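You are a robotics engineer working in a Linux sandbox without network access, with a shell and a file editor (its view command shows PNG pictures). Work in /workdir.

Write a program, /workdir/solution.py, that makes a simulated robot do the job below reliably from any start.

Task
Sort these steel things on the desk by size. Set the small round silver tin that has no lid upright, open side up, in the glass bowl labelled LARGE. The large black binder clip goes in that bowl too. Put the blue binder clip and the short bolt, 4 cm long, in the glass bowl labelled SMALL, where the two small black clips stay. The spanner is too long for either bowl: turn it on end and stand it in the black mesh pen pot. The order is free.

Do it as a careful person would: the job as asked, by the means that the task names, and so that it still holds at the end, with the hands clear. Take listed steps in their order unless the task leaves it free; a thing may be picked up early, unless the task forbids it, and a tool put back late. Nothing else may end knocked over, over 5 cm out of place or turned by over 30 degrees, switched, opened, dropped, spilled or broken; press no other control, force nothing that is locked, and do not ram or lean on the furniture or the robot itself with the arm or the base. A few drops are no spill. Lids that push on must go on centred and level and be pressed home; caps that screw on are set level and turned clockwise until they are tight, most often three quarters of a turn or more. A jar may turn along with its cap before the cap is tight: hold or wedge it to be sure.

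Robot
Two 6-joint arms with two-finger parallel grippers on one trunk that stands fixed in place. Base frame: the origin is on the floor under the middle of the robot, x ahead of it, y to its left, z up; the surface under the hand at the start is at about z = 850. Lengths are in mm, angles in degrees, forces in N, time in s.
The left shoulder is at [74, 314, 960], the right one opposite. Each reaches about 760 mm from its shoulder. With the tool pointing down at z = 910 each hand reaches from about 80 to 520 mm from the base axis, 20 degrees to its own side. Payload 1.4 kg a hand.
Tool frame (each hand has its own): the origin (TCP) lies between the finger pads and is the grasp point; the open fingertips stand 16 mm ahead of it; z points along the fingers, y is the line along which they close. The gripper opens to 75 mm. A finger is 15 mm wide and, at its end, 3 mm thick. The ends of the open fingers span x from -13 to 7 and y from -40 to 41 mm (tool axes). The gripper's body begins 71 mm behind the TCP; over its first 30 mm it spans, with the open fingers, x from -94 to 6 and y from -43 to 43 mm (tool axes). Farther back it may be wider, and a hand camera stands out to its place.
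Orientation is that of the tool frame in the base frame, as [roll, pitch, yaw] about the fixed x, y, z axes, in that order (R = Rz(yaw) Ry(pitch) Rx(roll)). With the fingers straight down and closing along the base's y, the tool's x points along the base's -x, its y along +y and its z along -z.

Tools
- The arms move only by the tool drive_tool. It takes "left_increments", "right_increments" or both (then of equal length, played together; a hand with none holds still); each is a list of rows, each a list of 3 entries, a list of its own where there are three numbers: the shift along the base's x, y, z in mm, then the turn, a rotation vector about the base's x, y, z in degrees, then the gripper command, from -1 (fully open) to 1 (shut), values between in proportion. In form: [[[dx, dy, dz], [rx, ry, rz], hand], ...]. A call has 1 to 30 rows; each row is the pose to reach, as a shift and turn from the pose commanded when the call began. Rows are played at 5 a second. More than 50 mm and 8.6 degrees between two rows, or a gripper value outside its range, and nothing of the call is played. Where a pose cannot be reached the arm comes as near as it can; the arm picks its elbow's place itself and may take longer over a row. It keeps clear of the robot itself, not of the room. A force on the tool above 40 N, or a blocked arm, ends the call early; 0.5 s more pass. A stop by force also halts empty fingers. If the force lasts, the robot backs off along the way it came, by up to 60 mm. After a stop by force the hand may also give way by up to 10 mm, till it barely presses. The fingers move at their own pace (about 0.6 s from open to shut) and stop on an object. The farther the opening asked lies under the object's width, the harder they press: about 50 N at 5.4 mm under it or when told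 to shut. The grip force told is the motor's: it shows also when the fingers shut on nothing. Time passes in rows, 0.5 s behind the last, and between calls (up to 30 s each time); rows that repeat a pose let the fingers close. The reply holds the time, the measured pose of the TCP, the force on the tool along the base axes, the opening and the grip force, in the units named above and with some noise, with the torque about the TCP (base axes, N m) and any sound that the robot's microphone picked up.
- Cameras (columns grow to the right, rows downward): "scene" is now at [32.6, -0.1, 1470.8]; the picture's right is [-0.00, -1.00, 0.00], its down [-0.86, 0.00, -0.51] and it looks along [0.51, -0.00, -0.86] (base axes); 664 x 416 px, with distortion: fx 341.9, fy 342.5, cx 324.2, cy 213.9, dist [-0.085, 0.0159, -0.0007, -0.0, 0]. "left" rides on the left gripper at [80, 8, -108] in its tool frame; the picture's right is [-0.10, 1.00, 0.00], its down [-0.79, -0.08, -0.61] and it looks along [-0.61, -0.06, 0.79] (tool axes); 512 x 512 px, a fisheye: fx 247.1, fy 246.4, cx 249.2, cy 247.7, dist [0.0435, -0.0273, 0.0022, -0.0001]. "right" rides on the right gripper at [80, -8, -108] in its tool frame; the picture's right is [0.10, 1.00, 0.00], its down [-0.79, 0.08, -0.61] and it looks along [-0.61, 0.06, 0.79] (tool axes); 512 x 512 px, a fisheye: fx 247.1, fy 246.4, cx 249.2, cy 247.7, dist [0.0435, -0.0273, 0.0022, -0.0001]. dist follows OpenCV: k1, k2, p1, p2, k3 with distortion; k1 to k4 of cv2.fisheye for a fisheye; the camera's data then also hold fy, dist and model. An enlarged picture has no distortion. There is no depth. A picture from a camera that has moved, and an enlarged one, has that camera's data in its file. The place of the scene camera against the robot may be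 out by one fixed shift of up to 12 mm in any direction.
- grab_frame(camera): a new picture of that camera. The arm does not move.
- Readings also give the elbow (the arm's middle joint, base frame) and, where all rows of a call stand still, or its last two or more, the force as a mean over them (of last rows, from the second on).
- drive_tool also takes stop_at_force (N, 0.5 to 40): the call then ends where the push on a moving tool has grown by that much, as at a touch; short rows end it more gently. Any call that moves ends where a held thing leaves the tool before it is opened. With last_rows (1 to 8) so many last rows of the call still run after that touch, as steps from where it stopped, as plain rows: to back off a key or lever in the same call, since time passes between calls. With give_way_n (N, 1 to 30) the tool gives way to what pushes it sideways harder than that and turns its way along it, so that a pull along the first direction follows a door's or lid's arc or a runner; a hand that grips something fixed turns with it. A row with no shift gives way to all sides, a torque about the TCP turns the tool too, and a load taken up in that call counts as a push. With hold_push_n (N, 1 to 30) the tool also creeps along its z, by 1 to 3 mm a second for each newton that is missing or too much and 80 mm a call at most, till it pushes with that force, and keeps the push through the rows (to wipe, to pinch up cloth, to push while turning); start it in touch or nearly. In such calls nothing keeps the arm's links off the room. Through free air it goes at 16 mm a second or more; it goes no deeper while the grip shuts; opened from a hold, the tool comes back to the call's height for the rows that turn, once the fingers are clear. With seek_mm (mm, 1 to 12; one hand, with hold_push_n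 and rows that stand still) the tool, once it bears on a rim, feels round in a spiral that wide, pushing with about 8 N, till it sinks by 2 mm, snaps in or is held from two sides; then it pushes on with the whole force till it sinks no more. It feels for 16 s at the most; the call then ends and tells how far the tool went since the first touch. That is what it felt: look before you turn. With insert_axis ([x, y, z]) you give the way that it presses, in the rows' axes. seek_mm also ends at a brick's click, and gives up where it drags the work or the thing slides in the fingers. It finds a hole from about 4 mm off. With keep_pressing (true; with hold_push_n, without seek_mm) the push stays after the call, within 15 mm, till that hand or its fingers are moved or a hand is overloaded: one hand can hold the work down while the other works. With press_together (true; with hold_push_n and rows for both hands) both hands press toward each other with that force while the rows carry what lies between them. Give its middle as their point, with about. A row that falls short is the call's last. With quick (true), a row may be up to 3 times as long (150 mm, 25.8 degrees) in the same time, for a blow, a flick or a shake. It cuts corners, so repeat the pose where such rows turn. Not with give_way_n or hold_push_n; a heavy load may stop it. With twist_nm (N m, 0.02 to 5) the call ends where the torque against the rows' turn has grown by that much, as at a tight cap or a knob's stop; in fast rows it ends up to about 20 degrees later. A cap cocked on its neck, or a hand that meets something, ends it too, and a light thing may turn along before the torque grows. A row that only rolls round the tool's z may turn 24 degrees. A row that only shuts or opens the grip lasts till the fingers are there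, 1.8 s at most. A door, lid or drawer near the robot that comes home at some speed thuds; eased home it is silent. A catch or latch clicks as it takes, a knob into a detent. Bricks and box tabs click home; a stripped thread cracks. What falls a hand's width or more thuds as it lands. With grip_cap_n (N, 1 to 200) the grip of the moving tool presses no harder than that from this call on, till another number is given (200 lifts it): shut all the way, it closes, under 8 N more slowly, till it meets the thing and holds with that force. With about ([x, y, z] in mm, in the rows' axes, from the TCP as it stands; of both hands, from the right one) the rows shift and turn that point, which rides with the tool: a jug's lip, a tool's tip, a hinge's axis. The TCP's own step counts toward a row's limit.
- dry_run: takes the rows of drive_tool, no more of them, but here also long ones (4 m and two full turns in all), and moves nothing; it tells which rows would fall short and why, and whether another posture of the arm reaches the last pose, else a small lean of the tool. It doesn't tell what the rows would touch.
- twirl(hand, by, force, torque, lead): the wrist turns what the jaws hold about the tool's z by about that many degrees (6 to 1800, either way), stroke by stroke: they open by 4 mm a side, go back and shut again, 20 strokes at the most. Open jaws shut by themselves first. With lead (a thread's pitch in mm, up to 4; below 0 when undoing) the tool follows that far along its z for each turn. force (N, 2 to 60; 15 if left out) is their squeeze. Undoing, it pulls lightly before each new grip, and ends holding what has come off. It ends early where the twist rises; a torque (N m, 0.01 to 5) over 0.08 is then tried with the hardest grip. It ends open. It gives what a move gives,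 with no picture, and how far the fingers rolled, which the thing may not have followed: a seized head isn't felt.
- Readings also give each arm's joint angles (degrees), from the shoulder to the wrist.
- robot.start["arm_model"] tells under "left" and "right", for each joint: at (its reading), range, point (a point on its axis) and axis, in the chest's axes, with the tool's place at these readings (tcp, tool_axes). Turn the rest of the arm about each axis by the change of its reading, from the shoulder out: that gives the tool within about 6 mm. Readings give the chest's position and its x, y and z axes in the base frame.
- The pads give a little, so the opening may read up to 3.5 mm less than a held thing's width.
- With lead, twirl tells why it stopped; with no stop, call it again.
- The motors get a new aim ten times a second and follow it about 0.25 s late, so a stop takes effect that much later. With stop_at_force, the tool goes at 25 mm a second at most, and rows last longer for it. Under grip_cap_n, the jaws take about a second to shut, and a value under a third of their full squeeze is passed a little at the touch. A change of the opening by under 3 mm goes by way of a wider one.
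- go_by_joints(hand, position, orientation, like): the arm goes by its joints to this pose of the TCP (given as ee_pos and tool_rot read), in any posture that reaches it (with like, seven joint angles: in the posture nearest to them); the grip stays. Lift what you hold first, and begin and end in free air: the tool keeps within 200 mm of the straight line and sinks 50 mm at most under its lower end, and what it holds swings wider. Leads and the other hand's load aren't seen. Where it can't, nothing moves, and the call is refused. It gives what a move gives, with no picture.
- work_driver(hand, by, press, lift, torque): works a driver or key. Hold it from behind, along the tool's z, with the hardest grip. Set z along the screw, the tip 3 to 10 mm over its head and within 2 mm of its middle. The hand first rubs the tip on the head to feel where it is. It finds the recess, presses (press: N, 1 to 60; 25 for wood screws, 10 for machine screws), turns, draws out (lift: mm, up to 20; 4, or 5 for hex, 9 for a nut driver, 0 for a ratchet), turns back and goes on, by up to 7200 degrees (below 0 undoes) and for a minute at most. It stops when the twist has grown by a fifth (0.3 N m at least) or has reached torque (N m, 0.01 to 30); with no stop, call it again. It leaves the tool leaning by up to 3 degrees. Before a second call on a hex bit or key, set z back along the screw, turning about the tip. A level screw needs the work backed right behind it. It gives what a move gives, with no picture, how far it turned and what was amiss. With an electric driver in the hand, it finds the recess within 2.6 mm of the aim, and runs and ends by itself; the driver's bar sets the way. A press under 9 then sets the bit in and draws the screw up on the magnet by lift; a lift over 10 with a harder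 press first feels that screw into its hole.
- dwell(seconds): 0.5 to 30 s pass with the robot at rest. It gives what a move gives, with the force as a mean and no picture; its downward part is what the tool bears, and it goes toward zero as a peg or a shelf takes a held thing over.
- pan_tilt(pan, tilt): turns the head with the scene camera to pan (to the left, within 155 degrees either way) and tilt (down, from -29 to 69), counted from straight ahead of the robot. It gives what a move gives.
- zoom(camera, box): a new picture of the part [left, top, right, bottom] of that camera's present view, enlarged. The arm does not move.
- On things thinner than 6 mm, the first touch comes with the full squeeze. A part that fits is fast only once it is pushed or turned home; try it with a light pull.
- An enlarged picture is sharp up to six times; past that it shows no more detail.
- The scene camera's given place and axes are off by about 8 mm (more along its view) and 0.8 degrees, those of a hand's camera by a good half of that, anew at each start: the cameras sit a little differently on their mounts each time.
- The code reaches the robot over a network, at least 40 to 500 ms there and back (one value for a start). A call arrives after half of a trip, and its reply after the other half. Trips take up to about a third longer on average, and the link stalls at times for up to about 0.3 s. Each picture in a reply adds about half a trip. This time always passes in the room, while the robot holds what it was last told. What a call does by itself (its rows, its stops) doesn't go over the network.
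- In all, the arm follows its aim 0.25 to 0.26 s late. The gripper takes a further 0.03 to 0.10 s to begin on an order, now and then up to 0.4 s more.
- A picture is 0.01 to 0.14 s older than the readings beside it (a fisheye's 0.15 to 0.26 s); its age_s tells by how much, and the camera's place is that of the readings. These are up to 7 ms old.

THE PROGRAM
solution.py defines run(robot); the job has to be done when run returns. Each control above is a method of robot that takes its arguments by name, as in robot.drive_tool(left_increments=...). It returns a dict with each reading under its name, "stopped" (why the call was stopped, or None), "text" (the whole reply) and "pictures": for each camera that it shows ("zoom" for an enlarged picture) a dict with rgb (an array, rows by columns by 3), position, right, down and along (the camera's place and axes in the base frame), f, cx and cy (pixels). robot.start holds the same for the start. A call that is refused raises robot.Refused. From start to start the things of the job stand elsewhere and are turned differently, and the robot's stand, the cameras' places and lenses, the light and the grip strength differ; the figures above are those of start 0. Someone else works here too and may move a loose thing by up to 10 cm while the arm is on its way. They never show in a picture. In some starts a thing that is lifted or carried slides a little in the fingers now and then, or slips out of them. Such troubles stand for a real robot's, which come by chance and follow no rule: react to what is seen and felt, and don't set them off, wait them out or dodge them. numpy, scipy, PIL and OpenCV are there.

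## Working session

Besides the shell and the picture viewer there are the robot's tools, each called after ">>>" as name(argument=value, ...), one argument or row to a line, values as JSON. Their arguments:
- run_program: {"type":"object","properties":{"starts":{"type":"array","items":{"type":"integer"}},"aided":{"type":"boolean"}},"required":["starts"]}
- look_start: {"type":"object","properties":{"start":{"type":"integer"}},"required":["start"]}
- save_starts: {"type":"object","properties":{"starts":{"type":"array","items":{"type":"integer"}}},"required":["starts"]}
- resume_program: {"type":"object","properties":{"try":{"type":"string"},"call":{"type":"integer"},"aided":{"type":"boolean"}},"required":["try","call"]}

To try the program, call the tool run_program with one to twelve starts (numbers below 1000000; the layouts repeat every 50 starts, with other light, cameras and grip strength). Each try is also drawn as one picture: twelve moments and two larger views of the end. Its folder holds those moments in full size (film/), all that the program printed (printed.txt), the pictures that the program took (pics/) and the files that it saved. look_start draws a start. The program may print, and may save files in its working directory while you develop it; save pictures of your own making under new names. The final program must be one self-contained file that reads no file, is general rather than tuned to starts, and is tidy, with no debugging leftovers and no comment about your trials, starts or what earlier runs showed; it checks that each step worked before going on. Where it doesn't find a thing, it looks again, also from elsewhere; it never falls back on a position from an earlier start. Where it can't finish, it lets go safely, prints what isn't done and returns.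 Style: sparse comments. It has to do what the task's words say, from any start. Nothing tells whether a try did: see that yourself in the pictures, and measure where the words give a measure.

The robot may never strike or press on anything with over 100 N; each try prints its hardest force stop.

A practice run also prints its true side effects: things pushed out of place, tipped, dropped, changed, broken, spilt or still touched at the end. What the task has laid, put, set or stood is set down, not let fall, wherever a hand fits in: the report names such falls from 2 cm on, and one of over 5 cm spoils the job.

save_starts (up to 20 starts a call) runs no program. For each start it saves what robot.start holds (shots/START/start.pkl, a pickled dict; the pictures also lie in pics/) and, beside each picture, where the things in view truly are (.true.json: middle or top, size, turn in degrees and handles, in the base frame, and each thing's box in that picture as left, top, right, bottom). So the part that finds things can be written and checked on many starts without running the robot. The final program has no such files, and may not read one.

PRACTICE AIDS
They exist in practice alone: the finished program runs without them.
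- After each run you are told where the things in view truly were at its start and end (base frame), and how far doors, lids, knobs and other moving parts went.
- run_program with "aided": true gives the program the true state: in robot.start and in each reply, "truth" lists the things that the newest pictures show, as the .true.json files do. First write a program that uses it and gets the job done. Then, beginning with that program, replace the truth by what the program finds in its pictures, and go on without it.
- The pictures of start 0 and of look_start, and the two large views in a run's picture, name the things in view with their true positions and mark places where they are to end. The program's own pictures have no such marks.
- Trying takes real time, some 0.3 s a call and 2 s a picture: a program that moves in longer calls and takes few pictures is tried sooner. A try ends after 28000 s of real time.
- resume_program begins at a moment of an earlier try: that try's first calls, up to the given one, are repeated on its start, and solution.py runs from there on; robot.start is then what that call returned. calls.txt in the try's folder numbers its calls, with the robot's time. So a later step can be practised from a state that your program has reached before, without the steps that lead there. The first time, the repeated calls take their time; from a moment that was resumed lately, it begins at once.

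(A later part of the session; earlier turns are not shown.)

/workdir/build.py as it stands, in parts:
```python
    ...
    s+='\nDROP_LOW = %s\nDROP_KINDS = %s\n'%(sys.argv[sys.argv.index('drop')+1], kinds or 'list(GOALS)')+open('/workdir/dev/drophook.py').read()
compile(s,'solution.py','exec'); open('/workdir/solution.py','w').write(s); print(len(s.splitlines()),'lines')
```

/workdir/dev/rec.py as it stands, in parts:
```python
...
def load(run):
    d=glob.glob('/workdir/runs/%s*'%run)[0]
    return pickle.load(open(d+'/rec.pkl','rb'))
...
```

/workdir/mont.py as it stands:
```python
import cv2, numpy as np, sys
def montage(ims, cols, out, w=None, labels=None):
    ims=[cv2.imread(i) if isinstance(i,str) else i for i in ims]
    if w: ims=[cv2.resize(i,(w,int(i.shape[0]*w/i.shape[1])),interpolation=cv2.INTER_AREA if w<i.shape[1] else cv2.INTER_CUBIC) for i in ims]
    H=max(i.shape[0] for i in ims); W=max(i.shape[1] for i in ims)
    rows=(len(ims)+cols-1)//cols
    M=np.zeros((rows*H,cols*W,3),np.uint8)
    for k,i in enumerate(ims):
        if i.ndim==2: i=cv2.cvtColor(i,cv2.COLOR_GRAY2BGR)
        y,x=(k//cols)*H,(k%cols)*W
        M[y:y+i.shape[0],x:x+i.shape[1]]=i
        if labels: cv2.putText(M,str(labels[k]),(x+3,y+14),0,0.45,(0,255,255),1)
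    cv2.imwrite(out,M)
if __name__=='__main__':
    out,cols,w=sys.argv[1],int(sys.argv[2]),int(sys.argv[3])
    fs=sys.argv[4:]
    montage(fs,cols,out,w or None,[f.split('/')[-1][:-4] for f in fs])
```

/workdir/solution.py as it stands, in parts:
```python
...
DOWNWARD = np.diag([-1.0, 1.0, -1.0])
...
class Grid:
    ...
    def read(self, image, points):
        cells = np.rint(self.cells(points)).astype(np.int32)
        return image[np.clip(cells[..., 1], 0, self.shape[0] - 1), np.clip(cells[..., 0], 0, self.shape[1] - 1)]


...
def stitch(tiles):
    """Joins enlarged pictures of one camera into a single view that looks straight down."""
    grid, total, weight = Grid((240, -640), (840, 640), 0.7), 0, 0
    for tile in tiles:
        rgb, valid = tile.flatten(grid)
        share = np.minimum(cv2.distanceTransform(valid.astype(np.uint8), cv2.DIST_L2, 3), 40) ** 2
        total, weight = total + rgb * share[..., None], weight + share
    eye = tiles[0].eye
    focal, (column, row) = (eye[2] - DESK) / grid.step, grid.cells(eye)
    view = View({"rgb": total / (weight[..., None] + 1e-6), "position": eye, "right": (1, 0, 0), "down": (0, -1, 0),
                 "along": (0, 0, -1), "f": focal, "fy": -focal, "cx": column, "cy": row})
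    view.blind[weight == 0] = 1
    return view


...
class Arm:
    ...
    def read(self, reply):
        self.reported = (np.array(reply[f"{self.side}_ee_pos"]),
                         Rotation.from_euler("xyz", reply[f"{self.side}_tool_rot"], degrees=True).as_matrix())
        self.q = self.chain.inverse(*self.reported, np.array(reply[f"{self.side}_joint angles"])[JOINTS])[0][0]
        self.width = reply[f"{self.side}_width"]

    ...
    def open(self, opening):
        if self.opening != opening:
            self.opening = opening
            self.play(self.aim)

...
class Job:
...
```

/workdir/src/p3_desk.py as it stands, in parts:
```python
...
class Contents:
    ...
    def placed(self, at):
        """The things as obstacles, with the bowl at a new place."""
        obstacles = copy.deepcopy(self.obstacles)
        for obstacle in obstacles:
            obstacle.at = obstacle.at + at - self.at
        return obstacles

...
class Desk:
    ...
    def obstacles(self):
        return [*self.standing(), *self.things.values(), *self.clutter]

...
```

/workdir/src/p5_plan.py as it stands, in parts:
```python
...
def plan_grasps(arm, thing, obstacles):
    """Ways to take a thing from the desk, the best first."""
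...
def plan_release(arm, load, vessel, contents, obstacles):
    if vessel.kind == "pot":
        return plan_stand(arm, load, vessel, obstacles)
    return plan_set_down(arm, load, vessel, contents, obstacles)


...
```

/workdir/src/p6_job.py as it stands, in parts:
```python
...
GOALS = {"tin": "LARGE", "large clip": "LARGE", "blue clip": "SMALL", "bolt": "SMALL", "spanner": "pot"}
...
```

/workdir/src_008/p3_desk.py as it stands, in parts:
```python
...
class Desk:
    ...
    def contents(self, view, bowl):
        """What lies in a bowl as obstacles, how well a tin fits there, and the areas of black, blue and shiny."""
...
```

>>> run_program(
  starts=[102,103,104,105,106,107],
  aided=true,
)

```text
start 102: the program ran to its end; ended at 774 s after 496 calls; force stops 0; side effects: silver tin tipped; silver tin was dropped, not set down; spanner was dropped, not set down; clip was dropped, not set down; silver disc tin was let fall 9 cm into its place; blue binder clip was let fall 10 cm into its place; picture: runs/015_start102/film.png
truly, at the start (base frame, mm): silver disc tin middle [428.0, 299.0, 859.0], turned -14.0 degrees; LARGE bowl top [613.0, 110.0, 856.0], turned 6.0 degrees; large binder clip middle [560.0, 236.0, 857.0], turned -79.0 degrees; glass bowl middle [613.0, 110.0, 878.0], turned 6.0 degrees; blue binder clip middle [420.0, -159.0, 854.0], turned -34.0 degrees; glass bowl middle [530.0, -229.0, 878.0], turned 76.0 degrees; small bolt middle [431.0, -260.0, 856.0], turned -173.0 degrees; spanner middle [486.0, 3.0, 854.0], turned 114.0 degrees; pen pot middle [613.0, -45.0, 899.0], turned 12.0 degrees; blue binder clip jaw middle [420.0, -159.0, 856.0], turned to -0.0 degrees (shut 0.0, open 38.0); small binder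 clip jaw middle [532.0, -224.0, 862.0], turned to -0.0 degrees (shut 0.0, open 38.0); blue binder clip lever middle [430.0, -145.0, 855.0], turned to -0.0 degrees (shut 0.0, open 160.0); blue binder clip lever middle [429.0, -145.0, 852.0], turned to -0.0 degrees (shut 0.0, open 160.0); large binder clip jaw middle [561.0, 236.0, 860.0], turned to -0.0 degrees (shut 0.0, open 38.0); large binder clip lever middle [588.0, 241.0, 857.0], turned to -0.0 degrees (shut 0.0, open 160.0); large binder clip lever middle [587.0, 241.0, 852.0], turned to -0.0 degrees (shut 0.0, open 160.0)
truly, at the end (base frame, mm): silver disc tin middle [614.0, 98.0, 865.0], turned 116.0 degrees; LARGE bowl top [613.0, 110.0, 856.0], turned 6.0 degrees; large binder clip middle [618.0, 128.0, 873.0], turned 134.0 degrees; glass bowl middle [613.0, 110.0, 878.0], turned 6.0 degrees; blue binder clip middle [547.0, -241.0, 860.0], turned -40.0 degrees; glass bowl middle [529.0, -233.0, 878.0], turned 76.0 degrees; spanner middle [686.0, -143.0, 861.0], turned 135.0 degrees; pen pot middle [610.0, -145.0, 899.0], turned 9.0 degrees; small binder clip jaw middle [531.0, -229.0, 862.0], turned to -0.0 degrees (shut 0.0, open 38.0); usb stick middle [700.0, -600.0, 854.0], turned -65.0 degrees
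truly, parts that move: blue binder clip jaw turns from 0 (shut) to 38 (open) degrees: -0 at the start, -0 to -0 on the way, -0 at the end; small binder clip jaw turns from 0 (shut) to 38 (open) degrees: -0 at the start, -0 to -0 on the way, -0 at the end; blue binder clip lever turns from 0 (shut) to 160 (open) degrees: -0 at the start, -0 to -0 on the way, -0 at the end; blue binder clip lever turns from 0 (shut) to 160 (open) degrees: -0 at the start, -0 to -0 on the way, -0 at the end; large binder clip jaw turns from 0 (shut) to 38 (open) degrees: -0 at the start, -0 to -0 on the way, -0 at the end; large binder clip lever turns from 0 (shut) to 160 (open) degrees: -0 at the start, -0 to -0 on the way, -0 at the end; large binder clip lever turns from 0 (shut) to 160 (open) degrees: -0 at the start, -0 to -0 on the way, 0 at the end; small binder clip lever turns from 0 (shut) to 160 (open) degrees: -0 at the start, -0 to -0 on the way, -0 at the end
DROP tin way 0.85 [578. 128. 986.]
  landed [([616.0, 103.0, 865.0], 180)] 0.0
Looking again: dropped on purpose.
DROP large clip lift [552. 221. 928.]
  landed [([568.0, 238.0, 857.0], 4)] 0.0
Looking again: dropped on purpose.
DROP blue clip way 0.67 [ 474. -216.  971.]
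  landed [([541.0, -238.0, 863.0], 148)] 0.0
Looking again: dropped on purpose.
DROP bolt way 0.50 [ 443. -254.  995.]
  landed [([460.0, -244.0, 856.0], 0)] 0.0
Looking again: dropped on purpose.
DROP spanner way 0.78 [ 611. -115. 1084.]
  landed [([686.0, -143.0, 861.0], 6)] 0.4
Looking again: dropped on purpose.
Looking again: no way to move the spanner was found.
Looking again: no way to move the spanner was found.
Looking again: no way to move the spanner was found.
Looking again: no way to move the spanner was found.
Looking again: no way to move the spanner was found.
Not done: the spanner has not been seen in its place.

start 103: the program ran to its end; ended at 1073 s after 578 calls; force stops 0; side effects: none; picture: runs/015_start103/film.png
truly, at the start (base frame, mm): silver disc tin middle [536.0, 367.0, 859.0], turned 171.0 degrees; LARGE bowl top [594.0, 156.0, 856.0], turned 122.0 degrees; large binder clip middle [440.0, 173.0, 857.0], turned -135.0 degrees; glass bowl middle [594.0, 156.0, 878.0], turned 122.0 degrees; blue binder clip middle [483.0, -212.0, 854.0], turned -166.0 degrees; glass bowl middle [578.0, -250.0, 878.0], turned -180.0 degrees; small bolt middle [503.0, -150.0, 856.0], turned 28.0 degrees; spanner middle [454.0, 37.0, 854.0], turned -115.0 degrees; pen pot middle [626.0, 6.0, 899.0], turned -79.0 degrees; blue binder clip jaw middle [483.0, -212.0, 856.0], turned to -0.0 degrees (shut 0.0, open 38.0); small binder clip jaw middle [564.0, -270.0, 867.0], turned to -0.0 degrees (shut 0.0, open 38.0); foam screen wiper middle [730.0, -470.0, 865.0]; large binder clip jaw middle [441.0, 172.0, 860.0], turned to -0.0 degrees (shut 0.0, open 38.0); pick-up magnet middle [690.0, 420.0, 872.0], turned -90.0 degrees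; usb stick middle [700.0, -550.0, 854.0], turned -65.0 degrees; large binder clip lever middle [460.0, 153.0, 857.0], turned to -0.0 degrees (shut 0.0, open 160.0)
truly, at the end (base frame, mm): silver disc tin middle [606.0, 153.0, 865.0], turned -128.0 degrees; LARGE bowl top [594.0, 156.0, 856.0], turned 122.0 degrees; large binder clip middle [581.0, 170.0, 867.0], turned 56.0 degrees; glass bowl middle [594.0, 156.0, 878.0], turned 122.0 degrees; glass bowl middle [578.0, -250.0, 878.0], turned -180.0 degrees; spanner middle [641.0, -6.0, 927.0], turned -30.0 degrees; pen pot middle [626.0, 6.0, 899.0], turned -79.0 degrees; pick-up magnet middle [690.0, 420.0, 872.0], turned -90.0 degrees; blue binder clip jaw middle [601.0, -252.0, 862.0], turned to -0.0 degrees (shut 0.0, open 38.0); usb stick middle [700.0, -550.0, 854.0], turned -65.0 degrees; kitchen scale tare button middle [714.0, 495.0, 869.0], slid to -0.0 (shut 0.0, open 2.0)
truly, parts that move: blue binder clip jaw turns from 0 (shut) to 38 (open) degrees: -0 at the start, -0 to -0 on the way, -0 at the end; small binder clip jaw turns from 0 (shut) to 38 (open) degrees: -0 at the start, -0 to -0 on the way, -0 at the end; large binder clip jaw turns from 0 (shut) to 38 (open) degrees: -0 at the start, -0 to -0 on the way, -0 at the end; large binder clip lever turns from 0 (shut) to 160 (open) degrees: -0 at the start, -0 to -0 on the way, -0 at the end; large binder clip lever turns from 0 (shut) to 160 (open) degrees: -0 at the start, -0 to -0 on the way, -0 at the end; large binder clip lever turns from 0 (shut) to 160 (open) degrees: -0 at the start, -0 to -0 on the way, -0 at the end; blue binder clip lever turns from 0 (shut) to 160 (open) degrees: -0 at the start, -0 to -0 on the way, -0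 at the end; blue binder clip lever turns from 0 (shut) to 160 (open) degrees: -0 at the start, -0 to -0 on the way, 0 at the end
DROP tin lift [540. 369. 936.]
  landed [([559.0, 368.0, 859.0], 0)] 0.0
Looking again: dropped on purpose.
DROP large clip way 0.57 [ 503.  174. 1003.]
  landed [([494.0, 213.0, 857.0], 176)] 0.0
Looking again: dropped on purpose.
DROP blue clip lift [ 464. -200.  904.]
  landed [([485.0, -212.0, 854.0], 3)] 0.0
Looking again: dropped on purpose.
DROP bolt lift [ 475. -144.  903.]
  landed [([496.0, -150.0, 856.0], 0)] 0.0
Looking again: dropped on purpose.
DROP spanner lift [452.  91. 927.]
  landed [([450.0, 39.0, 854.0], 1)] 0.0
Looking again: dropped on purpose.

start 104: the program ran to its end; ended at 984 s after 657 calls; force stops 0; side effects: stock bolt is still touched; picture: runs/015_start104/film.png
truly, at the start (base frame, mm): silver disc tin middle [481.0, 268.0, 859.0], turned -160.0 degrees; LARGE bowl top [650.0, 170.0, 856.0], turned -90.0 degrees; large binder clip middle [564.0, 190.0, 857.0], turned -117.0 degrees; glass bowl middle [650.0, 170.0, 878.0], turned -90.0 degrees; blue binder clip middle [501.0, -128.0, 854.0], turned 2.0 degrees; glass bowl middle [660.0, -234.0, 878.0], turned 179.0 degrees; small bolt middle [463.0, -77.0, 856.0], turned 67.0 degrees; spanner middle [520.0, 20.0, 854.0], turned -90.0 degrees; pen pot middle [634.0, 23.0, 899.0], turned 44.0 degrees; blue binder clip jaw middle [501.0, -128.0, 856.0], turned to -0.0 degrees (shut 0.0, open 38.0); blue binder clip lever middle [500.0, -111.0, 855.0], turned to -0.0 degrees (shut 0.0, open 160.0); foam screen wiper middle [780.0, -470.0, 865.0]; usb stick middle [750.0, -550.0, 854.0], turned -65.0 degrees; large binder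 clip jaw middle [565.0, 189.0, 860.0], turned to -0.0 degrees (shut 0.0, open 38.0); pick-up magnet middle [740.0, 420.0, 872.0], turned -90.0 degrees
truly, at the end (base frame, mm): silver disc tin middle [481.0, 268.0, 859.0], turned -160.0 degrees; LARGE bowl top [650.0, 170.0, 856.0], turned -90.0 degrees; large binder clip middle [636.0, 174.0, 862.0], turned 73.0 degrees; glass bowl middle [650.0, 170.0, 878.0], turned -90.0 degrees; glass bowl middle [664.0, -234.0, 878.0], turned -179.0 degrees; spanner middle [600.0, -80.0, 927.0], turned 11.0 degrees; pen pot middle [617.0, -73.0, 899.0], turned 44.0 degrees
truly, parts that move: blue binder clip jaw turns from 0 (shut) to 38 (open) degrees: -0 at the start, -0 to -0 on the way, -0 at the end; blue binder clip lever turns from 0 (shut) to 160 (open) degrees: -0 at the start, -0 to -0 on the way, -0 at the end; large binder clip jaw turns from 0 (shut) to 38 (open) degrees: -0 at the start, -0 to -0 on the way, -0 at the end; large binder clip lever turns from 0 (shut) to 160 (open) degrees: -0 at the start, -0 to -0 on the way, -0 at the end; large binder clip lever turns from 0 (shut) to 160 (open) degrees: -0 at the start, -0 to -0 on the way, -0 at the end; blue binder clip lever turns from 0 (shut) to 160 (open) degrees: -0 at the start, -0 to -0 on the way, -0 at the end; blue binder clip lever turns from 0 (shut) to 160 (open) degrees: -0 at the start, -0 to -0 on the way, -0 at the end; kitchen scale tare button slides from 0 (shut) to 2 (open) mm: -0 at the start, -0 to -0 on the way, -0 at the end
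Looking again: no way to move the tin was found.
Looking again: no way to move the tin was found.
Looking again: no way to move the tin was found.
Looking again: no way to move the tin was found.
Looking again: no way to move the tin was found.
Looking again: no way to move the tin was found.
DROP large clip way 0.34 [572. 175. 981.]
  landed [([587.0, 118.0, 860.0], 90)] 0.0
Looking again: dropped on purpose.
DROP blue clip lift [ 495. -137.  914.]
  landed [([497.0, -120.0, 854.0], 3)] 0.0
Looking again: dropped on purpose.
DROP bolt lift [458. -84. 932.]
  landed [([118.0, 69.0, 144.0], 25)] 0.0
Looking again: dropped on purpose.
DROP spanner lift [511.  59. 923.]
  landed [([514.0, 23.0, 854.0], 1)] 0.0
Looking again: dropped on purpose.
Looking again: no way to move the bolt was found.
Looking again: no way to move the bolt was found.
Looking again: no way to move the bolt was found.
Looking again: no way to move the bolt was found.
Looking again: no way to move the bolt was found.
Not done: the tin has not been seen in its place.
Not done: the bolt has not been seen in its place.

start 105: the program ran to its end; ended at 728 s after 544 calls; force stops 0; side effects: clip was dropped, not set down; stock bolt was dropped, not set down; blue binder clip was let fall 9 cm into its place; small bolt was let fall 12 cm into its place; picture: runs/015_start105/film.png
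truly, at the start (base frame, mm): silver disc tin middle [459.0, 295.0, 859.0], turned 178.0 degrees; LARGE bowl top [534.0, 82.0, 856.0], turned -86.0 degrees; large binder clip middle [423.0, 163.0, 857.0], turned -135.0 degrees; glass bowl middle [534.0, 82.0, 878.0], turned -86.0 degrees; blue binder clip middle [476.0, -283.0, 854.0], turned 21.0 degrees; glass bowl middle [524.0, -163.0, 878.0], turned -125.0 degrees; small bolt middle [396.0, -222.0, 856.0], turned -79.0 degrees; spanner middle [398.0, -6.0, 854.0], turned -98.0 degrees; pen pot middle [560.0, -30.0, 899.0], turned -90.0 degrees; blue binder clip jaw middle [476.0, -282.0, 856.0], turned to -0.0 degrees (shut 0.0, open 38.0); blue binder clip lever middle [470.0, -267.0, 855.0], turned to -0.0 degrees (shut 0.0, open 160.0); blue binder clip lever middle [470.0, -267.0, 852.0], turned to -0.0 degrees (shut 0.0, open 160.0); small binder clip jaw middle [532.0, -186.0, 867.0], turned to -0.0 degrees (shut 0.0, open 38.0); kitchen scale tare button middle [664.0, 445.0, 869.0], slid to -0.0 (shut 0.0, open 2.0); pick-up magnet middle [640.0, 370.0, 872.0], turned -90.0 degrees; foam screen wiper middle [680.0, -520.0, 865.0]
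truly, at the end (base frame, mm): silver disc tin middle [538.0, 71.0, 865.0], turned -155.0 degrees; LARGE bowl top [534.0, 82.0, 856.0], turned -86.0 degrees; large binder clip middle [544.0, 101.0, 867.0], turned -28.0 degrees; glass bowl middle [534.0, 82.0, 878.0], turned -86.0 degrees; blue binder clip middle [515.0, -225.0, 854.0], turned 30.0 degrees; glass bowl middle [524.0, -163.0, 878.0], turned -125.0 degrees; small bolt middle [480.0, -198.0, 854.0], turned -81.0 degrees; spanner middle [537.0, -45.0, 940.0], turned 16.0 degrees; pen pot middle [560.0, -30.0, 899.0], turned -90.0 degrees; pick-up magnet middle [640.0, 370.0, 872.0], turned -90.0 degrees; kitchen scale tare button middle [664.0, 445.0, 869.0], slid to -0.0 (shut 0.0, open 2.0); usb stick middle [650.0, -600.0, 854.0], turned -65.0 degrees; blue binder clip jaw middle [515.0, -225.0, 856.0], turned to -0.0 degrees (shut 0.0, open 38.0); blue binder clip lever middle [506.0, -210.0, 855.0], turned to -0.0 degrees (shut 0.0, open 160.0); blue binder clip lever middle [506.0, -210.0, 852.0], turned to -0.0 degrees (shut 0.0, open 160.0); foam screen wiper middle [680.0, -520.0, 865.0]
truly, parts that move: blue binder clip jaw turns from 0 (shut) to 38 (open) degrees: -0 at the start, -0 to -0 on the way, -0 at the end; blue binder clip lever turns from 0 (shut) to 160 (open) degrees: -0 at the start, -0 to -0 on the way, -0 at the end; blue binder clip lever turns from 0 (shut) to 160 (open) degrees: -0 at the start, -0 to -0 on the way, -0 at the end; small binder clip jaw turns from 0 (shut) to 38 (open) degrees: -0 at the start, -0 to -0 on the way, -0 at the end; kitchen scale tare button slides from 0 (shut) to 2 (open) mm: -0 at the start, -0 to -0 on the way, -0 at the end; large binder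 clip jaw turns from 0 (shut) to 38 (open) degrees: -0 at the start, -0 to -0 on the way, -0 at the end; large binder clip lever turns from 0 (shut) to 160 (open) degrees: -0 at the start, -0 to -0 on the way, -0 at the end; large binder clip lever turns from 0 (shut) to 160 (open) degrees: -0 at the start, -0 to -0 on the way, -0 at the end
Looking again: the grip on the tin failed.
DROP tin way 0.78 [513. 170. 995.]
  landed [([539.0, 162.0, 859.0], 0)] 0.0
Looking again: dropped on purpose.
DROP large clip way 0.44 [457. 153. 992.]
  landed [([444.0, 178.0, 857.0], 176)] 0.0
Looking again: dropped on purpose.
DROP blue clip way 0.32 [ 483. -247.  969.]
  landed [([515.0, -225.0, 854.0], 3)] 0.0
Looking again: dropped on purpose.
Looking again: no way to move the blue clip was found.
Looking again: no way to move the blue clip was found.
Looking again: no way to move the blue clip was found.
Looking again: no way to move the blue clip was found.
Looking again: no way to move the blue clip was found.
DROP bolt way 0.26 [ 418. -197.  986.]
  landed [([480.0, -198.0, 854.0], 172)] 0.0
Looking again: dropped on purpose.
Looking again: no way to move the bolt was found.
Looking again: no way to move the bolt was found.
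Looking again: no way to move the bolt was found.
Looking again: no way to move the bolt was found.
Looking again: no way to move the bolt was found.
DROP spanner way 0.30 [ 455.   64. 1079.]
  landed [([443.0, 30.0, 854.0], 179)] 0.0
Looking again: dropped on purpose.
Not done: the blue clip has not been seen in its place.
Not done: the bolt has not been seen in its place.

start 106: the program ran to its end; ended at 855 s after 591 calls; force stops 0; side effects: none; picture: runs/015_start106/film.png
truly, at the start (base frame, mm): silver disc tin middle [463.0, 220.0, 859.0], turned -18.0 degrees; LARGE bowl top [570.0, 112.0, 856.0], turned 84.0 degrees; large binder clip middle [532.0, 7.0, 857.0], turned -170.0 degrees; glass bowl middle [570.0, 112.0, 878.0], turned 84.0 degrees; blue binder clip middle [433.0, -297.0, 854.0], turned -121.0 degrees; glass bowl middle [581.0, -201.0, 878.0], turned 62.0 degrees; small bolt middle [476.0, -151.0, 856.0], turned 29.0 degrees; spanner middle [442.0, 21.0, 854.0], turned 117.0 degrees; pen pot middle [622.0, -29.0, 899.0], turned 78.0 degrees; blue binder clip jaw middle [433.0, -297.0, 856.0], turned to -0.0 degrees (shut 0.0, open 38.0); blue binder clip lever middle [447.0, -306.0, 855.0], turned to -0.0 degrees (shut 0.0, open 160.0); blue binder clip lever middle [447.0, -306.0, 852.0], turned to -0.0 degrees (shut 0.0, open 160.0); small binder clip jaw middle [584.0, -197.0, 862.0], turned to -0.0 degrees (shut 0.0, open 38.0); pick-up magnet middle [690.0, 370.0, 872.0], turned -90.0 degrees; large binder clip lever middle [537.0, -21.0, 857.0], turned to -0.0 degrees (shut 0.0, open 160.0); large binder clip lever middle [537.0, -21.0, 852.0], turned to -0.0 degrees (shut 0.0, open 160.0)
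truly, at the end (base frame, mm): silver disc tin middle [580.0, 103.0, 865.0], turned 32.0 degrees; LARGE bowl top [572.0, 111.0, 856.0], turned 84.0 degrees; large binder clip middle [556.0, 120.0, 867.0], turned -130.0 degrees; glass bowl middle [572.0, 111.0, 878.0], turned 84.0 degrees; blue binder clip middle [591.0, -214.0, 862.0], turned -132.0 degrees; glass bowl middle [582.0, -206.0, 878.0], turned 65.0 degrees; small bolt middle [574.0, -227.0, 860.0], turned -25.0 degrees; spanner middle [581.0, -68.0, 940.0], turned -49.0 degrees; pen pot middle [591.0, -93.0, 899.0], turned 78.0 degrees; pick-up magnet middle [690.0, 370.0, 872.0], turned -90.0 degrees
truly, parts that move: blue binder clip jaw turns from 0 (shut) to 38 (open) degrees: -0 at the start, -0 to -0 on the way, -0 at the end; blue binder clip lever turns from 0 (shut) to 160 (open) degrees: -0 at the start, -0 to -0 on the way, -0 at the end; blue binder clip lever turns from 0 (shut) to 160 (open) degrees: -0 at the start, -0 to -0 on the way, -0 at the end; small binder clip jaw turns from 0 (shut) to 38 (open) degrees: -0 at the start, -0 to -0 on the way, -0 at the end; large binder clip lever turns from 0 (shut) to 160 (open) degrees: -0 at the start, -0 to -0 on the way, -0 at the end; large binder clip lever turns from 0 (shut) to 160 (open) degrees: -0 at the start, -0 to -0 on the way, -0 at the end; large binder clip jaw turns from 0 (shut) to 38 (open) degrees: -0 at the start, -0 to -0 on the way, -0 at the end; small binder clip jaw turns from 0 (shut) to 38 (open) degrees: -0 at the start, -0 to -0 on the way, -0 at the end
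DROP tin way 0.23 [471. 204. 996.]
  landed [([497.0, 201.0, 859.0], 0)] 0.0
Looking again: dropped on purpose.
DROP large clip lift [514.  13. 915.]
  landed [([531.0, 2.0, 857.0], 4)] 0.0
Looking again: dropped on purpose.
DROP blue clip lift [ 422. -298.  922.]
  landed [([434.0, -300.0, 854.0], 3)] 0.0
Looking again: dropped on purpose.
DROP bolt lift [ 457. -155.  913.]
  landed [([459.0, -129.0, 854.0], 120)] 0.0
Looking again: dropped on purpose.
Looking again: the rim of a pot is not where it was.
DROP spanner lift [444. -16. 921.]
  landed [([436.0, 18.0, 854.0], 1)] 0.0
Looking again: dropped on purpose.

start 107: the program ran to its end; ended at 768 s after 572 calls; force stops 0; side effects: none; picture: runs/015_start107/film.png
truly, at the start (base frame, mm): silver disc tin middle [448.0, 458.0, 859.0], turned 94.0 degrees; LARGE bowl top [570.0, 242.0, 856.0], turned -1.0 degrees; large binder clip middle [370.0, 229.0, 857.0], turned -85.0 degrees; glass bowl middle [570.0, 242.0, 878.0], turned -1.0 degrees; blue binder clip middle [442.0, -310.0, 854.0], turned -25.0 degrees; glass bowl middle [519.0, -60.0, 878.0], turned 157.0 degrees; small bolt middle [413.0, -23.0, 856.0], turned -17.0 degrees; spanner middle [385.0, 101.0, 854.0], turned -96.0 degrees; pen pot middle [495.0, 102.0, 899.0], turned -17.0 degrees; blue binder clip jaw middle [443.0, -309.0, 856.0], turned to -0.0 degrees (shut 0.0, open 38.0); blue binder clip lever middle [450.0, -294.0, 855.0], turned to -0.0 degrees (shut 0.0, open 160.0); blue binder clip lever middle [450.0, -294.0, 852.0], turned to -0.0 degrees (shut 0.0, open 160.0); small binder clip jaw middle [515.0, -57.0, 862.0], turned to -0.0 degrees (shut 0.0, open 38.0); foam screen wiper middle [680.0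, -420.0, 865.0]; usb stick middle [650.0, -500.0, 854.0], turned -65.0 degrees; large binder clip jaw middle [371.0, 229.0, 860.0], turned to -0.0 degrees (shut 0.0, open 38.0)
truly, at the end (base frame, mm): silver disc tin middle [580.0, 248.0, 865.0], turned 151.0 degrees; LARGE bowl top [570.0, 242.0, 856.0], turned -1.0 degrees; large binder clip middle [563.0, 223.0, 867.0], turned -24.0 degrees; glass bowl middle [570.0, 242.0, 878.0], turned -1.0 degrees; glass bowl middle [528.0, -60.0, 878.0], turned 161.0 degrees; small bolt middle [539.0, -76.0, 862.0], turned 22.0 degrees; spanner middle [487.0, 85.0, 927.0], turned -122.0 degrees; pen pot middle [495.0, 102.0, 899.0], turned -17.0 degrees; pick-up magnet middle [640.0, 470.0, 872.0], turned -90.0 degrees; usb stick middle [650.0, -500.0, 854.0], turned -65.0 degrees; kitchen scale tare button middle [664.0, 545.0, 869.0], slid to -0.0 (shut 0.0, open 2.0); large binder clip lever middle [571.0, 241.0, 888.0], turned to -0.0 degrees (shut 0.0, open 160.0); large binder clip lever middle [572.0, 245.0, 884.0], turned to 0.0 degrees (shut 0.0, open 160.0); large binder clip jaw middle [562.0, 222.0, 871.0], turned to -0.0 degrees (shut 0.0, open 38.0); foam screen wiper middle [680.0, -420.0, 865.0]
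truly, parts that move: blue binder clip jaw turns from 0 (shut) to 38 (open) degrees: -0 at the start, -0 to -0 on the way, -0 at the end; blue binder clip lever turns from 0 (shut) to 160 (open) degrees: -0 at the start, -0 to -0 on the way, -0 at the end; blue binder clip lever turns from 0 (shut) to 160 (open) degrees: -0 at the start, -0 to -0 on the way, -0 at the end; small binder clip jaw turns from 0 (shut) to 38 (open) degrees: -0 at the start, -0 to -0 on the way, -0 at the end; large binder clip jaw turns from 0 (shut) to 38 (open) degrees: -0 at the start, -0 to -0 on the way, -0 at the end; large binder clip lever turns from 0 (shut) to 160 (open) degrees: -0 at the start, -0 to -0 on the way, -0 at the end; large binder clip lever turns from 0 (shut) to 160 (open) degrees: -0 at the start, -0 to -0 on the way, -0 at the end; large binder clip lever turns from 0 (shut) to 160 (open) degrees: -0 at the start, -0 to -0 on the way, 0 at the end
DROP tin lift [433. 442. 915.]
  landed [([441.0, 457.0, 859.0], 0)] 0.0
Looking again: dropped on purpose.
DROP large clip lift [357. 224. 919.]
  landed [([376.0, 231.0, 857.0], 4)] 0.7
Looking again: dropped on purpose.
DROP blue clip way 0.40 [ 470. -239.  973.]
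  landed [([498.0, -234.0, 854.0], 3)] 0.0
Looking again: dropped on purpose.
DROP bolt lift [397. -31. 912.]
  landed [([410.0, -25.0, 856.0], 0)] 0.0
Looking again: dropped on purpose.
DROP spanner way 0.28 [ 435.   91. 1078.]
  landed [([434.0, 116.0, 854.0], 1)] 0.0
Looking again: dropped on purpose.
```

```bash
cd /workdir; ls dev; cat dev/lib.py | head -60; cat dev/t3.py; head -20 dev/rec.py; grep -n "grip on the tin" -B14 -A3 runs/015_start105/dev.txt | cut -c1-200
```

```text
a1.py
a10.py
a2.py
a3.py
a4.py
a5.py
a6.py
a7.py
a8.py
a9.py
base0.py
devhead.py
drophook.py
ed.py
exp1.py
exp2.py
kv.py
lg.sh
lib.py
moves.py
poses.pkl
poses2.pkl
rec.py
runs
t1.py
t10.py
t11.py
t12.py
t13.py
t2.py
t3.py
t5.py
t6.py
t7.py
t8.py
t9.py
import sys,glob,pickle,time
sys.path.insert(0,'/workdir')
from mont import montage
for _f in sorted(glob.glob('/workdir/src/p*.py')):
    exec(compile(open(_f).read(),_f,'exec'))
np.set_printoptions(linewidth=200,suppress=True,precision=1)
NAMES={'tin':'silver disc tin','large clip':'large binder clip','blue clip':'blue binder clip','bolt':'small bolt','spanner':'spanner','pot':'pen pot','bowl':'glass bowl'}
def show(plan,things=(),scale=1,img=None):
    im=np.clip(plan.rgb[...,::-1],0,255).astype(np.uint8).copy() if img is None else img
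    im[~plan.valid]=im[~plan.valid]//2
    im=cv2.resize(im,None,fx=scale,fy=scale,interpolation=cv2.INTER_CUBIC)
    for t in things:
        hs=[circle(t.at+RIMS[t.kind][1]*UP,RIMS[t.kind][0],48)] if t.kind in RIMS else t.hulls()
        for h in hs:
            c=(plan.grid.cells(cast(h,plan.eye))+.5)*scale-.5
            cv2.polylines(im,[cv2.convexHull(np.round(c*16).astype(np.int32))],True,(0,255,0),1,cv2.LINE_AA,4)
    return np.ascontiguousarray(im.transpose(1,0,2)[::-1,::-1])
def note(*a,level=1):
    if level<=LEVEL: print(*a)
LEVEL=1
def unkeep(d):
    v=View.__new__(View); v.__dict__.update(d); v.rgb=cv2.imdecode(d['rgb'],1); v.bright=np.log(v.rgb.mean(2,dtype=np.float32)+8)
    v.blind=np.unpackbits(d['blind'])[:v.bright.size].reshape(v.bright.shape); return v
def unthing(d):
    t=Thing.__new__(Thing); t.__dict__.update(d); return t
def tile(ims,cols,name,size=None):
    if size: ims=[cv2.resize(i,size,interpolation=cv2.INTER_AREA) for i in ims]
    h=max(i.shape[0] for i in ims); w=max(i.shape[1] for i in ims); rows=-(-len(ims)//cols)
    out=np.zeros((rows*h,cols*w,3),np.uint8)
    for k,i in enumerate(ims): out[k//cols*h:k//cols*h+i.shape[0],k%cols*w:k%cols*w+i.shape[1]]=i if i.ndim==3 else i[...,None]
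    cv2.imwrite('/workdir/v/'+name,out)
def label(im,t):
    im=np.ascontiguousarray(im); cv2.putText(im,t,(3,14),0,0.5,(0,0,0),3); cv2.putText(im,t,(3,14),0,0.5,(0,255,255),1); return im
def keep(*a): pass
from lib import *
import json
class R_: pass
def layout(s):
    st=pickle.load(open(f'shots/{s}/start.pkl','rb')); th={}
    for c in ['scene','left','right']:
        for t in json.load(open(f'shots/{s}/pics/000_{c}.true.json'))['things']:
            if 'centre' in t: th[(t['name'],tuple(t['centre']))]=t
    r=R_(); r.start=st; d=Desk(r)
    b=sorted([t['centre'][:2] for t in th.values() if t['name']=='glass bowl'],key=lambda c:c[1])
    if len(b)<2: return None
    d.view=R_(); d.view.eye=np.array([32,0,1470.]); d.vessels={'right':Thing('bowl',[*b[0],850]),'left':Thing('bowl',[*b[1],850])}
    for t in th.values():
        for k,n in NAMES.items():
            if t['name']==n and k!='bowl':
                x=Thing(k,[*t['centre'][:2],850],t['yaw']+(90 if 'clip' in k else 0))
                (d.vessels if k=='pot' else d.things)[k]=x
    return d,[Arm(r,side,d) for side in('left','right')]
def ypr(R):
    a=Rotation.from_matrix(R@DOWNWARD).as_euler('ZXY',degrees=True); return (round(a[0]),round(-a[2]),round(a[1]))
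if __name__=='__main__':
  for s in map(int,sys.argv[1:]):
    L=layout(s)
    if L is None: continue
    d,arms=L; rng=np.random.default_rng(s); inside={'left':[],'right':[],'pot':[]}
    b=d.vessels['right']; g=Grid.around(b.at,60,.5); a=rng.uniform(0,360)
    inside['right'].append(Heap(g,g.cover([Thing('tin',b.at,a).placed(block((6,28),(-17,17),[0]))]),17))
    print('--',s,{k:v.at[:2].astype(int).tolist() for k,v in d.vessels.items()})
    for k,v in (('tin','left'),('large clip','left'),('blue clip','right'),('bolt','right'),('spanner','pot')):
        if k not in d.things: continue
        t0=time.time(); th=d.things[k]
        try:
            arm,g_,r=plan_transfer(arms if v=='pot' else [arms[v=='right']],th,d.vessels[v],inside[v],d.obstacles(),[])
            print(f'{k:10s}',arm.side[0],'g %4.0f'%g_.cost,ypr(g_.R),g_.opening,'r %4.0f'%r.cost,ypr(r.R),'gap %.0f'%r.gap,*[float(x).__round__(1) for x in getattr(r,'info',())],'t %.1f'%(time.time()-t0))
            c=r.p+r.R@g_.load.centre; ax=r.R@g_.load.axes[:,0]
            inside[v].append(Thing(k,[c[0],c[1],856],np.degrees(np.arctan2(ax[1],ax[0]))))
        except TypeError as e: print(k,'FAIL',th.at,th.yaw)
        del d.things[k]
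import sys,pickle,glob,numpy as np,cv2
np.set_printoptions(linewidth=220,suppress=True,precision=1)
def load(run):
    d=glob.glob('/workdir/runs/%s*'%run)[0]
    return pickle.load(open(d+'/rec.pkl','rb'))
if __name__=='__main__':
    st,rec,kept=load(sys.argv[1])
    for k in range(int(sys.argv[2]),int(sys.argv[3])+1):
        name,kw,r=rec[k-1]
        print('#',k,name,{a:b for a,b in kw.items() if 'incr' not in a})
        for a,b in kw.items():
            if 'incr' in a:
                side=a.split('_')[0]
                for row in (b if len(sys.argv)>4 else b[-1:]): print('     ',len(b),np.array(row[0]),np.array(row[1]),round(row[2],2))
                if isinstance(r,dict): print('   ->',r[side+'_ee_pos'],r[side+'_tool_rot'],'F',r[side+'_contact_force'],'w',r[side+'_width'],'q',r[side+'_joint angles'],r['stopped'])
64-#71    look left 0.77 [-0.3 -0.  -0. ] [ 0.  -0.2  0.2]
65-#71          refit 8 22 [ -0.7  -0.2  -0.3   0.8   0.   -0.5 -11.9   8.4   6.8  -3.6   2.4   3.    0.   -0.4   0.4   0.1   0.2   0.3   0.5]
66-#71          rest [0.  0.5 0.5]
67-#71    seen [0. 3.] 0.0 0.61 1.0
68-#71    near large clip 0.65 1.0
69-#72           lower 15.0 15.6 6.2 [-0.2 -0.2 34. ] [-0.   0.1  0.1]
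70-#73           lower 15.0 15.5 5.6 [ 0.5  0.  18.5] [-0.   0.1  0. ]
71-#74           lower 7.5 7.0 5.2 [-0.5 -0.2 11.4] [-0.1 -0.   0. ]
72-#75           lower 3.3 4.0 5.7 [ 0.2 -0.4  7.4] [-0.  -0.1 -0. ]
73-#76           lower 2.0 1.8 5.0 [-0.1  0.5  5.7] [ 0.  -0.  -0.1]
74-#77           lower 2.0 1.4 5.3 [-0.7  0.2  4.3] [ 0.  -0.1 -0.1]
75-#78           lower 2.0 4.1 6.0 [ 0.1 -0.   0.2] [ 0.  -0.  -0.1]
76-#79    down 0.6 [0.8 0.3 0.6] [ 0.1 -0.2 -0.1]
77-#80    width 0.8
78:#81 !! Looking again: the grip on the tin failed.
79-#95        search tin [([423.0, 361.0], 0.67, np.float64(0.0))]
80-#95        search large clip [([405.0, 175.0], np.float64(0.82), np.float64(0.0))]
81-#95        search blue clip [([462.0, -269.0], np.float64(0.65), np.float64(0.0))]
```

```bash
cd /workdir; cat > dev/replay.py <<'EOF'
"""replay RUN: feeds the recorded replies to that run's own program; saves the state at every Job.plan / plan_release"""
import sys,pickle,glob,types,os,cv2,copy,io
from rec import load
run=sys.argv[1]; last=int(sys.argv[2]) if len(sys.argv)>2 else 10**9
st,rec,kept=load(run); del kept
os.makedirs('/tmp/rp',exist_ok=True); os.makedirs('/workdir/dev/states',exist_ok=True)
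src=open(glob.glob('/workdir/runs/%s*'%run)[0]+'/solution.py').read(); os.chdir('/tmp/rp')
m=types.ModuleType('sol'); sys.modules['sol']=m; exec(compile(src,'sol','exec'),m.__dict__)
class End(BaseException): pass
class Fake:
    class Refused(Exception): pass
    start=st; n=0
    def __getattr__(s,name):
        if name.startswith('__'): raise AttributeError(name)
        def call(**k):
            if s.n>=min(last,len(rec)): raise End
            nm,kw,r=rec[s.n]; s.n+=1
            if nm!=name: print('diverged at',s.n,nm,name); raise End
            if isinstance(r,str): raise s.Refused(r)
            r=dict(r); r['pictures']={a:{**p,'rgb':cv2.imdecode(p['rgb'],-1)} for a,p in r['pictures'].items()}
            return r
        return call
fake=Fake(); m.keep=lambda *a:None
_plan=m.Job.plan; seen=set()
def plan(self,thing):
    class P(pickle.Pickler):
        def persistent_id(s,o): return 'x' if isinstance(o,(Fake,m.Atlas)) or (isinstance(o,m.np.ndarray) and o.size>700000) else None
    key=(thing.kind,*(thing.at[:2]/10).round())
    if key not in seen:
        seen.add(key); P(open('/workdir/dev/states/%s_%d_%s.pkl'%(run,fake.n,thing.kind.replace(' ','')),'wb')).dump((self,thing))
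    return _plan(self,thing)
m.Job.plan=plan
try: m.Job(fake).run()
except End: pass
print('replayed',fake.n)
EOF
cat >> dev/lib.py <<'EOF'
def state(name):
    class U(pickle.Unpickler):
        def persistent_load(s,p): return None
        def find_class(s,mod,n): return globals()[n] if mod=='sol' else super().find_class(mod,n)
    return U(open(glob.glob('/workdir/dev/states/%s*'%name)[0],'rb')).load()
def describe(m):
    a = Rotation.from_matrix(m.R @ DOWNWARD).as_euler('ZXY', degrees=True)
    return 'c%.0f ypr(%.0f %.0f %.0f) o%.0f' % (m.cost, a[0], -a[2], a[1], m.opening) + (' gap%.0f' % m.gap if hasattr(m, 'gap') else '') + (' ' + str(np.array(m.info)) if hasattr(m, 'info') else '')
EOF
(time python3 dev/replay.py 015_start104 > /tmp/r104.txt 2>&1) 2>&1 | grep real & (python3 dev/replay.py 015_start105 > /tmp/r105.txt 2>&1); wait; tail -2 /tmp/r104.txt /tmp/r105.txt; python3 dev/replay.py 015_start102 | tail -1; ls -la dev/states
```

```text
real	3m24.154s
replayed 496
total 312360
drwxr-xr-x 2 agent agent     4096 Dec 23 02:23 .
drwxr-xr-x 3 agent agent     4096 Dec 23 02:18 ..
-rw-r--r-- 1 agent agent 10309218 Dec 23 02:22 015_start102_109_largeclip.pkl
-rw-r--r-- 1 agent agent 10310342 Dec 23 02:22 015_start102_154_largeclip.pkl
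-rw-r--r-- 1 agent agent 10313027 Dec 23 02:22 015_start102_220_blueclip.pkl
-rw-r--r-- 1 agent agent 10314591 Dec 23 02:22 015_start102_273_bolt.pkl
-rw-r--r-- 1 agent agent 10315715 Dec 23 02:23 015_start102_314_bolt.pkl
-rw-r--r-- 1 agent agent 10318393 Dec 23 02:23 015_start102_374_spanner.pkl
-rw-r--r-- 1 agent agent 10320079 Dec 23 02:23 015_start102_417_spanner.pkl
-rw-r--r-- 1 agent agent 10321203 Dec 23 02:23 015_start102_447_spanner.pkl
-rw-r--r-- 1 agent agent 10322889 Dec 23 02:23 015_start102_468_spanner.pkl
-rw-r--r-- 1 agent agent 10307660 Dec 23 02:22 015_start102_58_tin.pkl
-rw-r--r-- 1 agent agent 10309395 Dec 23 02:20 015_start104_140_largeclip.pkl
-rw-r--r-- 1 agent agent 10312082 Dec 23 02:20 015_start104_193_blueclip.pkl
-rw-r--r-- 1 agent agent 10313206 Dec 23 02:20 015_start104_235_blueclip.pkl
-rw-r--r-- 1 agent agent 10315900 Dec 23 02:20 015_start104_297_bolt.pkl
-rw-r--r-- 1 agent agent 10321940 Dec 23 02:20 015_start104_384_spanner.pkl
-rw-r--r-- 1 agent agent 10323064 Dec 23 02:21 015_start104_427_spanner.pkl
-rw-r--r-- 1 agent agent 10325820 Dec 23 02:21 015_start104_509_bolt.pkl
-rw-r--r-- 1 agent agent 10308271 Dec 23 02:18 015_start104_62_tin.pkl
-rw-r--r-- 1 agent agent 10339308 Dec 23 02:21 015_start104_650_bolt.pkl
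-rw-r--r-- 1 agent agent 10308271 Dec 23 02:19 015_start104_98_largeclip.pkl
-rw-r--r-- 1 agent agent 10309836 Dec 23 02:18 015_start105_135_tin.pkl
-rw-r--r-- 1 agent agent 10312521 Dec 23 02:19 015_start105_198_largeclip.pkl
-rw-r--r-- 1 agent agent 10313645 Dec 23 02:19 015_start105_241_largeclip.pkl
-rw-r--r-- 1 agent agent 10316348 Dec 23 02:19 015_start105_297_blueclip.pkl
-rw-r--r-- 1 agent agent 10317472 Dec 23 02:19 015_start105_339_blueclip.pkl
-rw-r--r-- 1 agent agent 10317472 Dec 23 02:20 015_start105_369_bolt.pkl
-rw-r--r-- 1 agent agent 10318596 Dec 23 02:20 015_start105_409_bolt.pkl
-rw-r--r-- 1 agent agent 10318596 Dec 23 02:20 015_start105_439_spanner.pkl
-rw-r--r-- 1 agent agent 10319720 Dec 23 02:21 015_start105_480_spanner.pkl
-rw-r--r-- 1 agent agent 10307483 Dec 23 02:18 015_start105_63_tin.pkl
-rw-r--r-- 1 agent agent 10308712 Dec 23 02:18 015_start105_95_tin.pkltail: option used in invalid context -- 2
```

```bash
cd /workdir; cat > dev/s1.py <<'EOF'
from lib import *
job,thing=state(sys.argv[1]); d=job.desk
print({k:v.at.round().tolist() for k,v in d.vessels.items()},thing.kind,thing.at.round(),round(thing.yaw))
place=job.places[GOALS[thing.kind]]; obs=d.obstacles(); others=[o for o in obs if o is not thing]
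for side,arm in job.arms.items():
    print(side,arm.fit.round(1)); print(arm.limits.T)
    gs=plan_grasps(arm,thing,obs)
    for g in gs[:12]:
        heap=[] if place=='pot' else job.contents[place].placed(d.vessels[place].at)
        r=plan_release(arm,g.load,d.vessels[place],heap,others)
        print('  ',describe(g),'->',r and describe(r))
EOF
python3 dev/s1.py 015_start104_62;  python3 dev/s1.py 015_start102_468; python3 dev/s1.py 015_start105_339; python3 dev/s1.py 015_start105_409; grep "pick tin" runs/0*_start{4,54}/dev.txt
```

```text
{'left': [648.0, 157.0, 850.0], 'right': [658.0, -247.0, 850.0], 'pot': [612.0, -86.0, 850.0]} tin [478. 254. 850.] 0
left [  0.8  -1.4  -1.1   1.4   1.5  -1.3   2.1 -13.1  -0.6  -0.7   1.6  -1.6   0.1  -0.4  -0.3   0.1   0.1   0.4   1.2]
[[-148.  -88.   31.  -88.   12. -118.]
 [ 173.  118.  175.   88.  168.  118.]]
   c0 ypr(45 16 0) o68 -> None
   c1 ypr(30 8 0) o68 -> None
   c1 ypr(60 24 0) o68 -> None
   c2 ypr(45 -0 0) o60 -> None
   c3 ypr(-105 -10 0) o60 -> None
   c6 ypr(-15 32 0) o60 -> None
right [ 0.3 -2.1 -1.1  0.1  1.4  2.6 -3.3 -9.7 -7.   4.1 -0.2  3.9  0.2 -0.6  0.   0.1  0.1  0.3  1. ]
[[-148.  -88.   31.  -88.   12. -118.]
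 [ 173.  118.  175.   88.  168.  118.]]
{'left': [605.0, 93.0, 850.0], 'right': [515.0, -249.0, 850.0], 'pot': [595.0, -161.0, 850.0]} spanner [ 669. -160.  850.] 132
left [ 0.8  0.5  0.3 -2.2 -0.9 -1.7 -7.3 -6.1  9.   4.6 -1.2 -6.7 -0.5 -0.4  0.  -0.   0.1  0.6  0.2]
[[-148.  -88.   31.  -88.   12. -118.]
 [ 173.  118.  175.   88.  168.  118.]]
right [ -1.6  -1.2  -0.3  -0.2  -3.1   4.6 -15.1 -14.5   1.2   5.1   2.8   2.5  -0.1  -0.1   0.1   0.1   0.1   0.3   0.8]
[[-148.  -88.   31.  -88.   12. -118.]
 [ 173.  118.  175.   88.  168.  118.]]
{'left': [519.0, 95.0, 850.0], 'right': [512.0, -150.0, 850.0], 'pot': [543.0, -17.0, 850.0]} blue clip [ 501. -210.  850.] 119
left [ -0.8  -0.6  -0.4   1.5  -0.1  -0.5 -11.7   6.2   3.4  -3.2   2.3   3.4  -0.   -0.5   0.4   0.1   0.1   0.2   0.7]
[[-148.  -88.   31.  -88.   12. -118.]
 [ 173.  118.  175.   88.  168.  118.]]
right [  1.   -0.1  -0.6  -1.7   0.5  -1.8 -18.9   7.6   5.3  -1.5   5.6   0.9   0.1   0.2  -0.2   0.1   0.1   0.4   0.7]
[[-148.  -88.   31.  -88.   12. -118.]
 [ 173.  118.  175.   88.  168.  118.]]
{'left': [519.0, 95.0, 850.0], 'right': [512.0, -150.0, 850.0], 'pot': [543.0, -17.0, 850.0]} bolt [ 467. -184.  850.] -90
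left [ -0.8  -0.6  -0.4   1.5  -0.1  -0.5 -11.7   6.2   3.4  -3.2   2.3   3.4  -0.   -0.5   0.4   0.1   0.1   0.2   0.7]
[[-148.  -88.   31.  -88.   12. -118.]
 [ 173.  118.  175.   88.  168.  118.]]
right [  1.1  -0.7  -0.4  -1.7   0.5  -1.6 -17.1   6.3   3.6  -1.1   5.9   0.6   0.2   0.1  -0.2   0.1   0.1   0.3   0.8]
[[-148.  -88.   31.  -88.   12. -118.]
 [ 173.  118.  175.   88.  168.  118.]]
runs/008_start4/dev.txt:#66  pick tin left c2 ypr(-30 40 0) o60 -> c98 ypr(-30 40 0) o46 gap0 [ 1.8 25.  25.   9.1 -5.2]
runs/011_start54/dev.txt:#65  pick tin left c6 ypr(-30 32 0) o68 -> c75 ypr(-10 32 0) o46 gap0 [ 3.1 25.  25.  -9.1  5.2]
```

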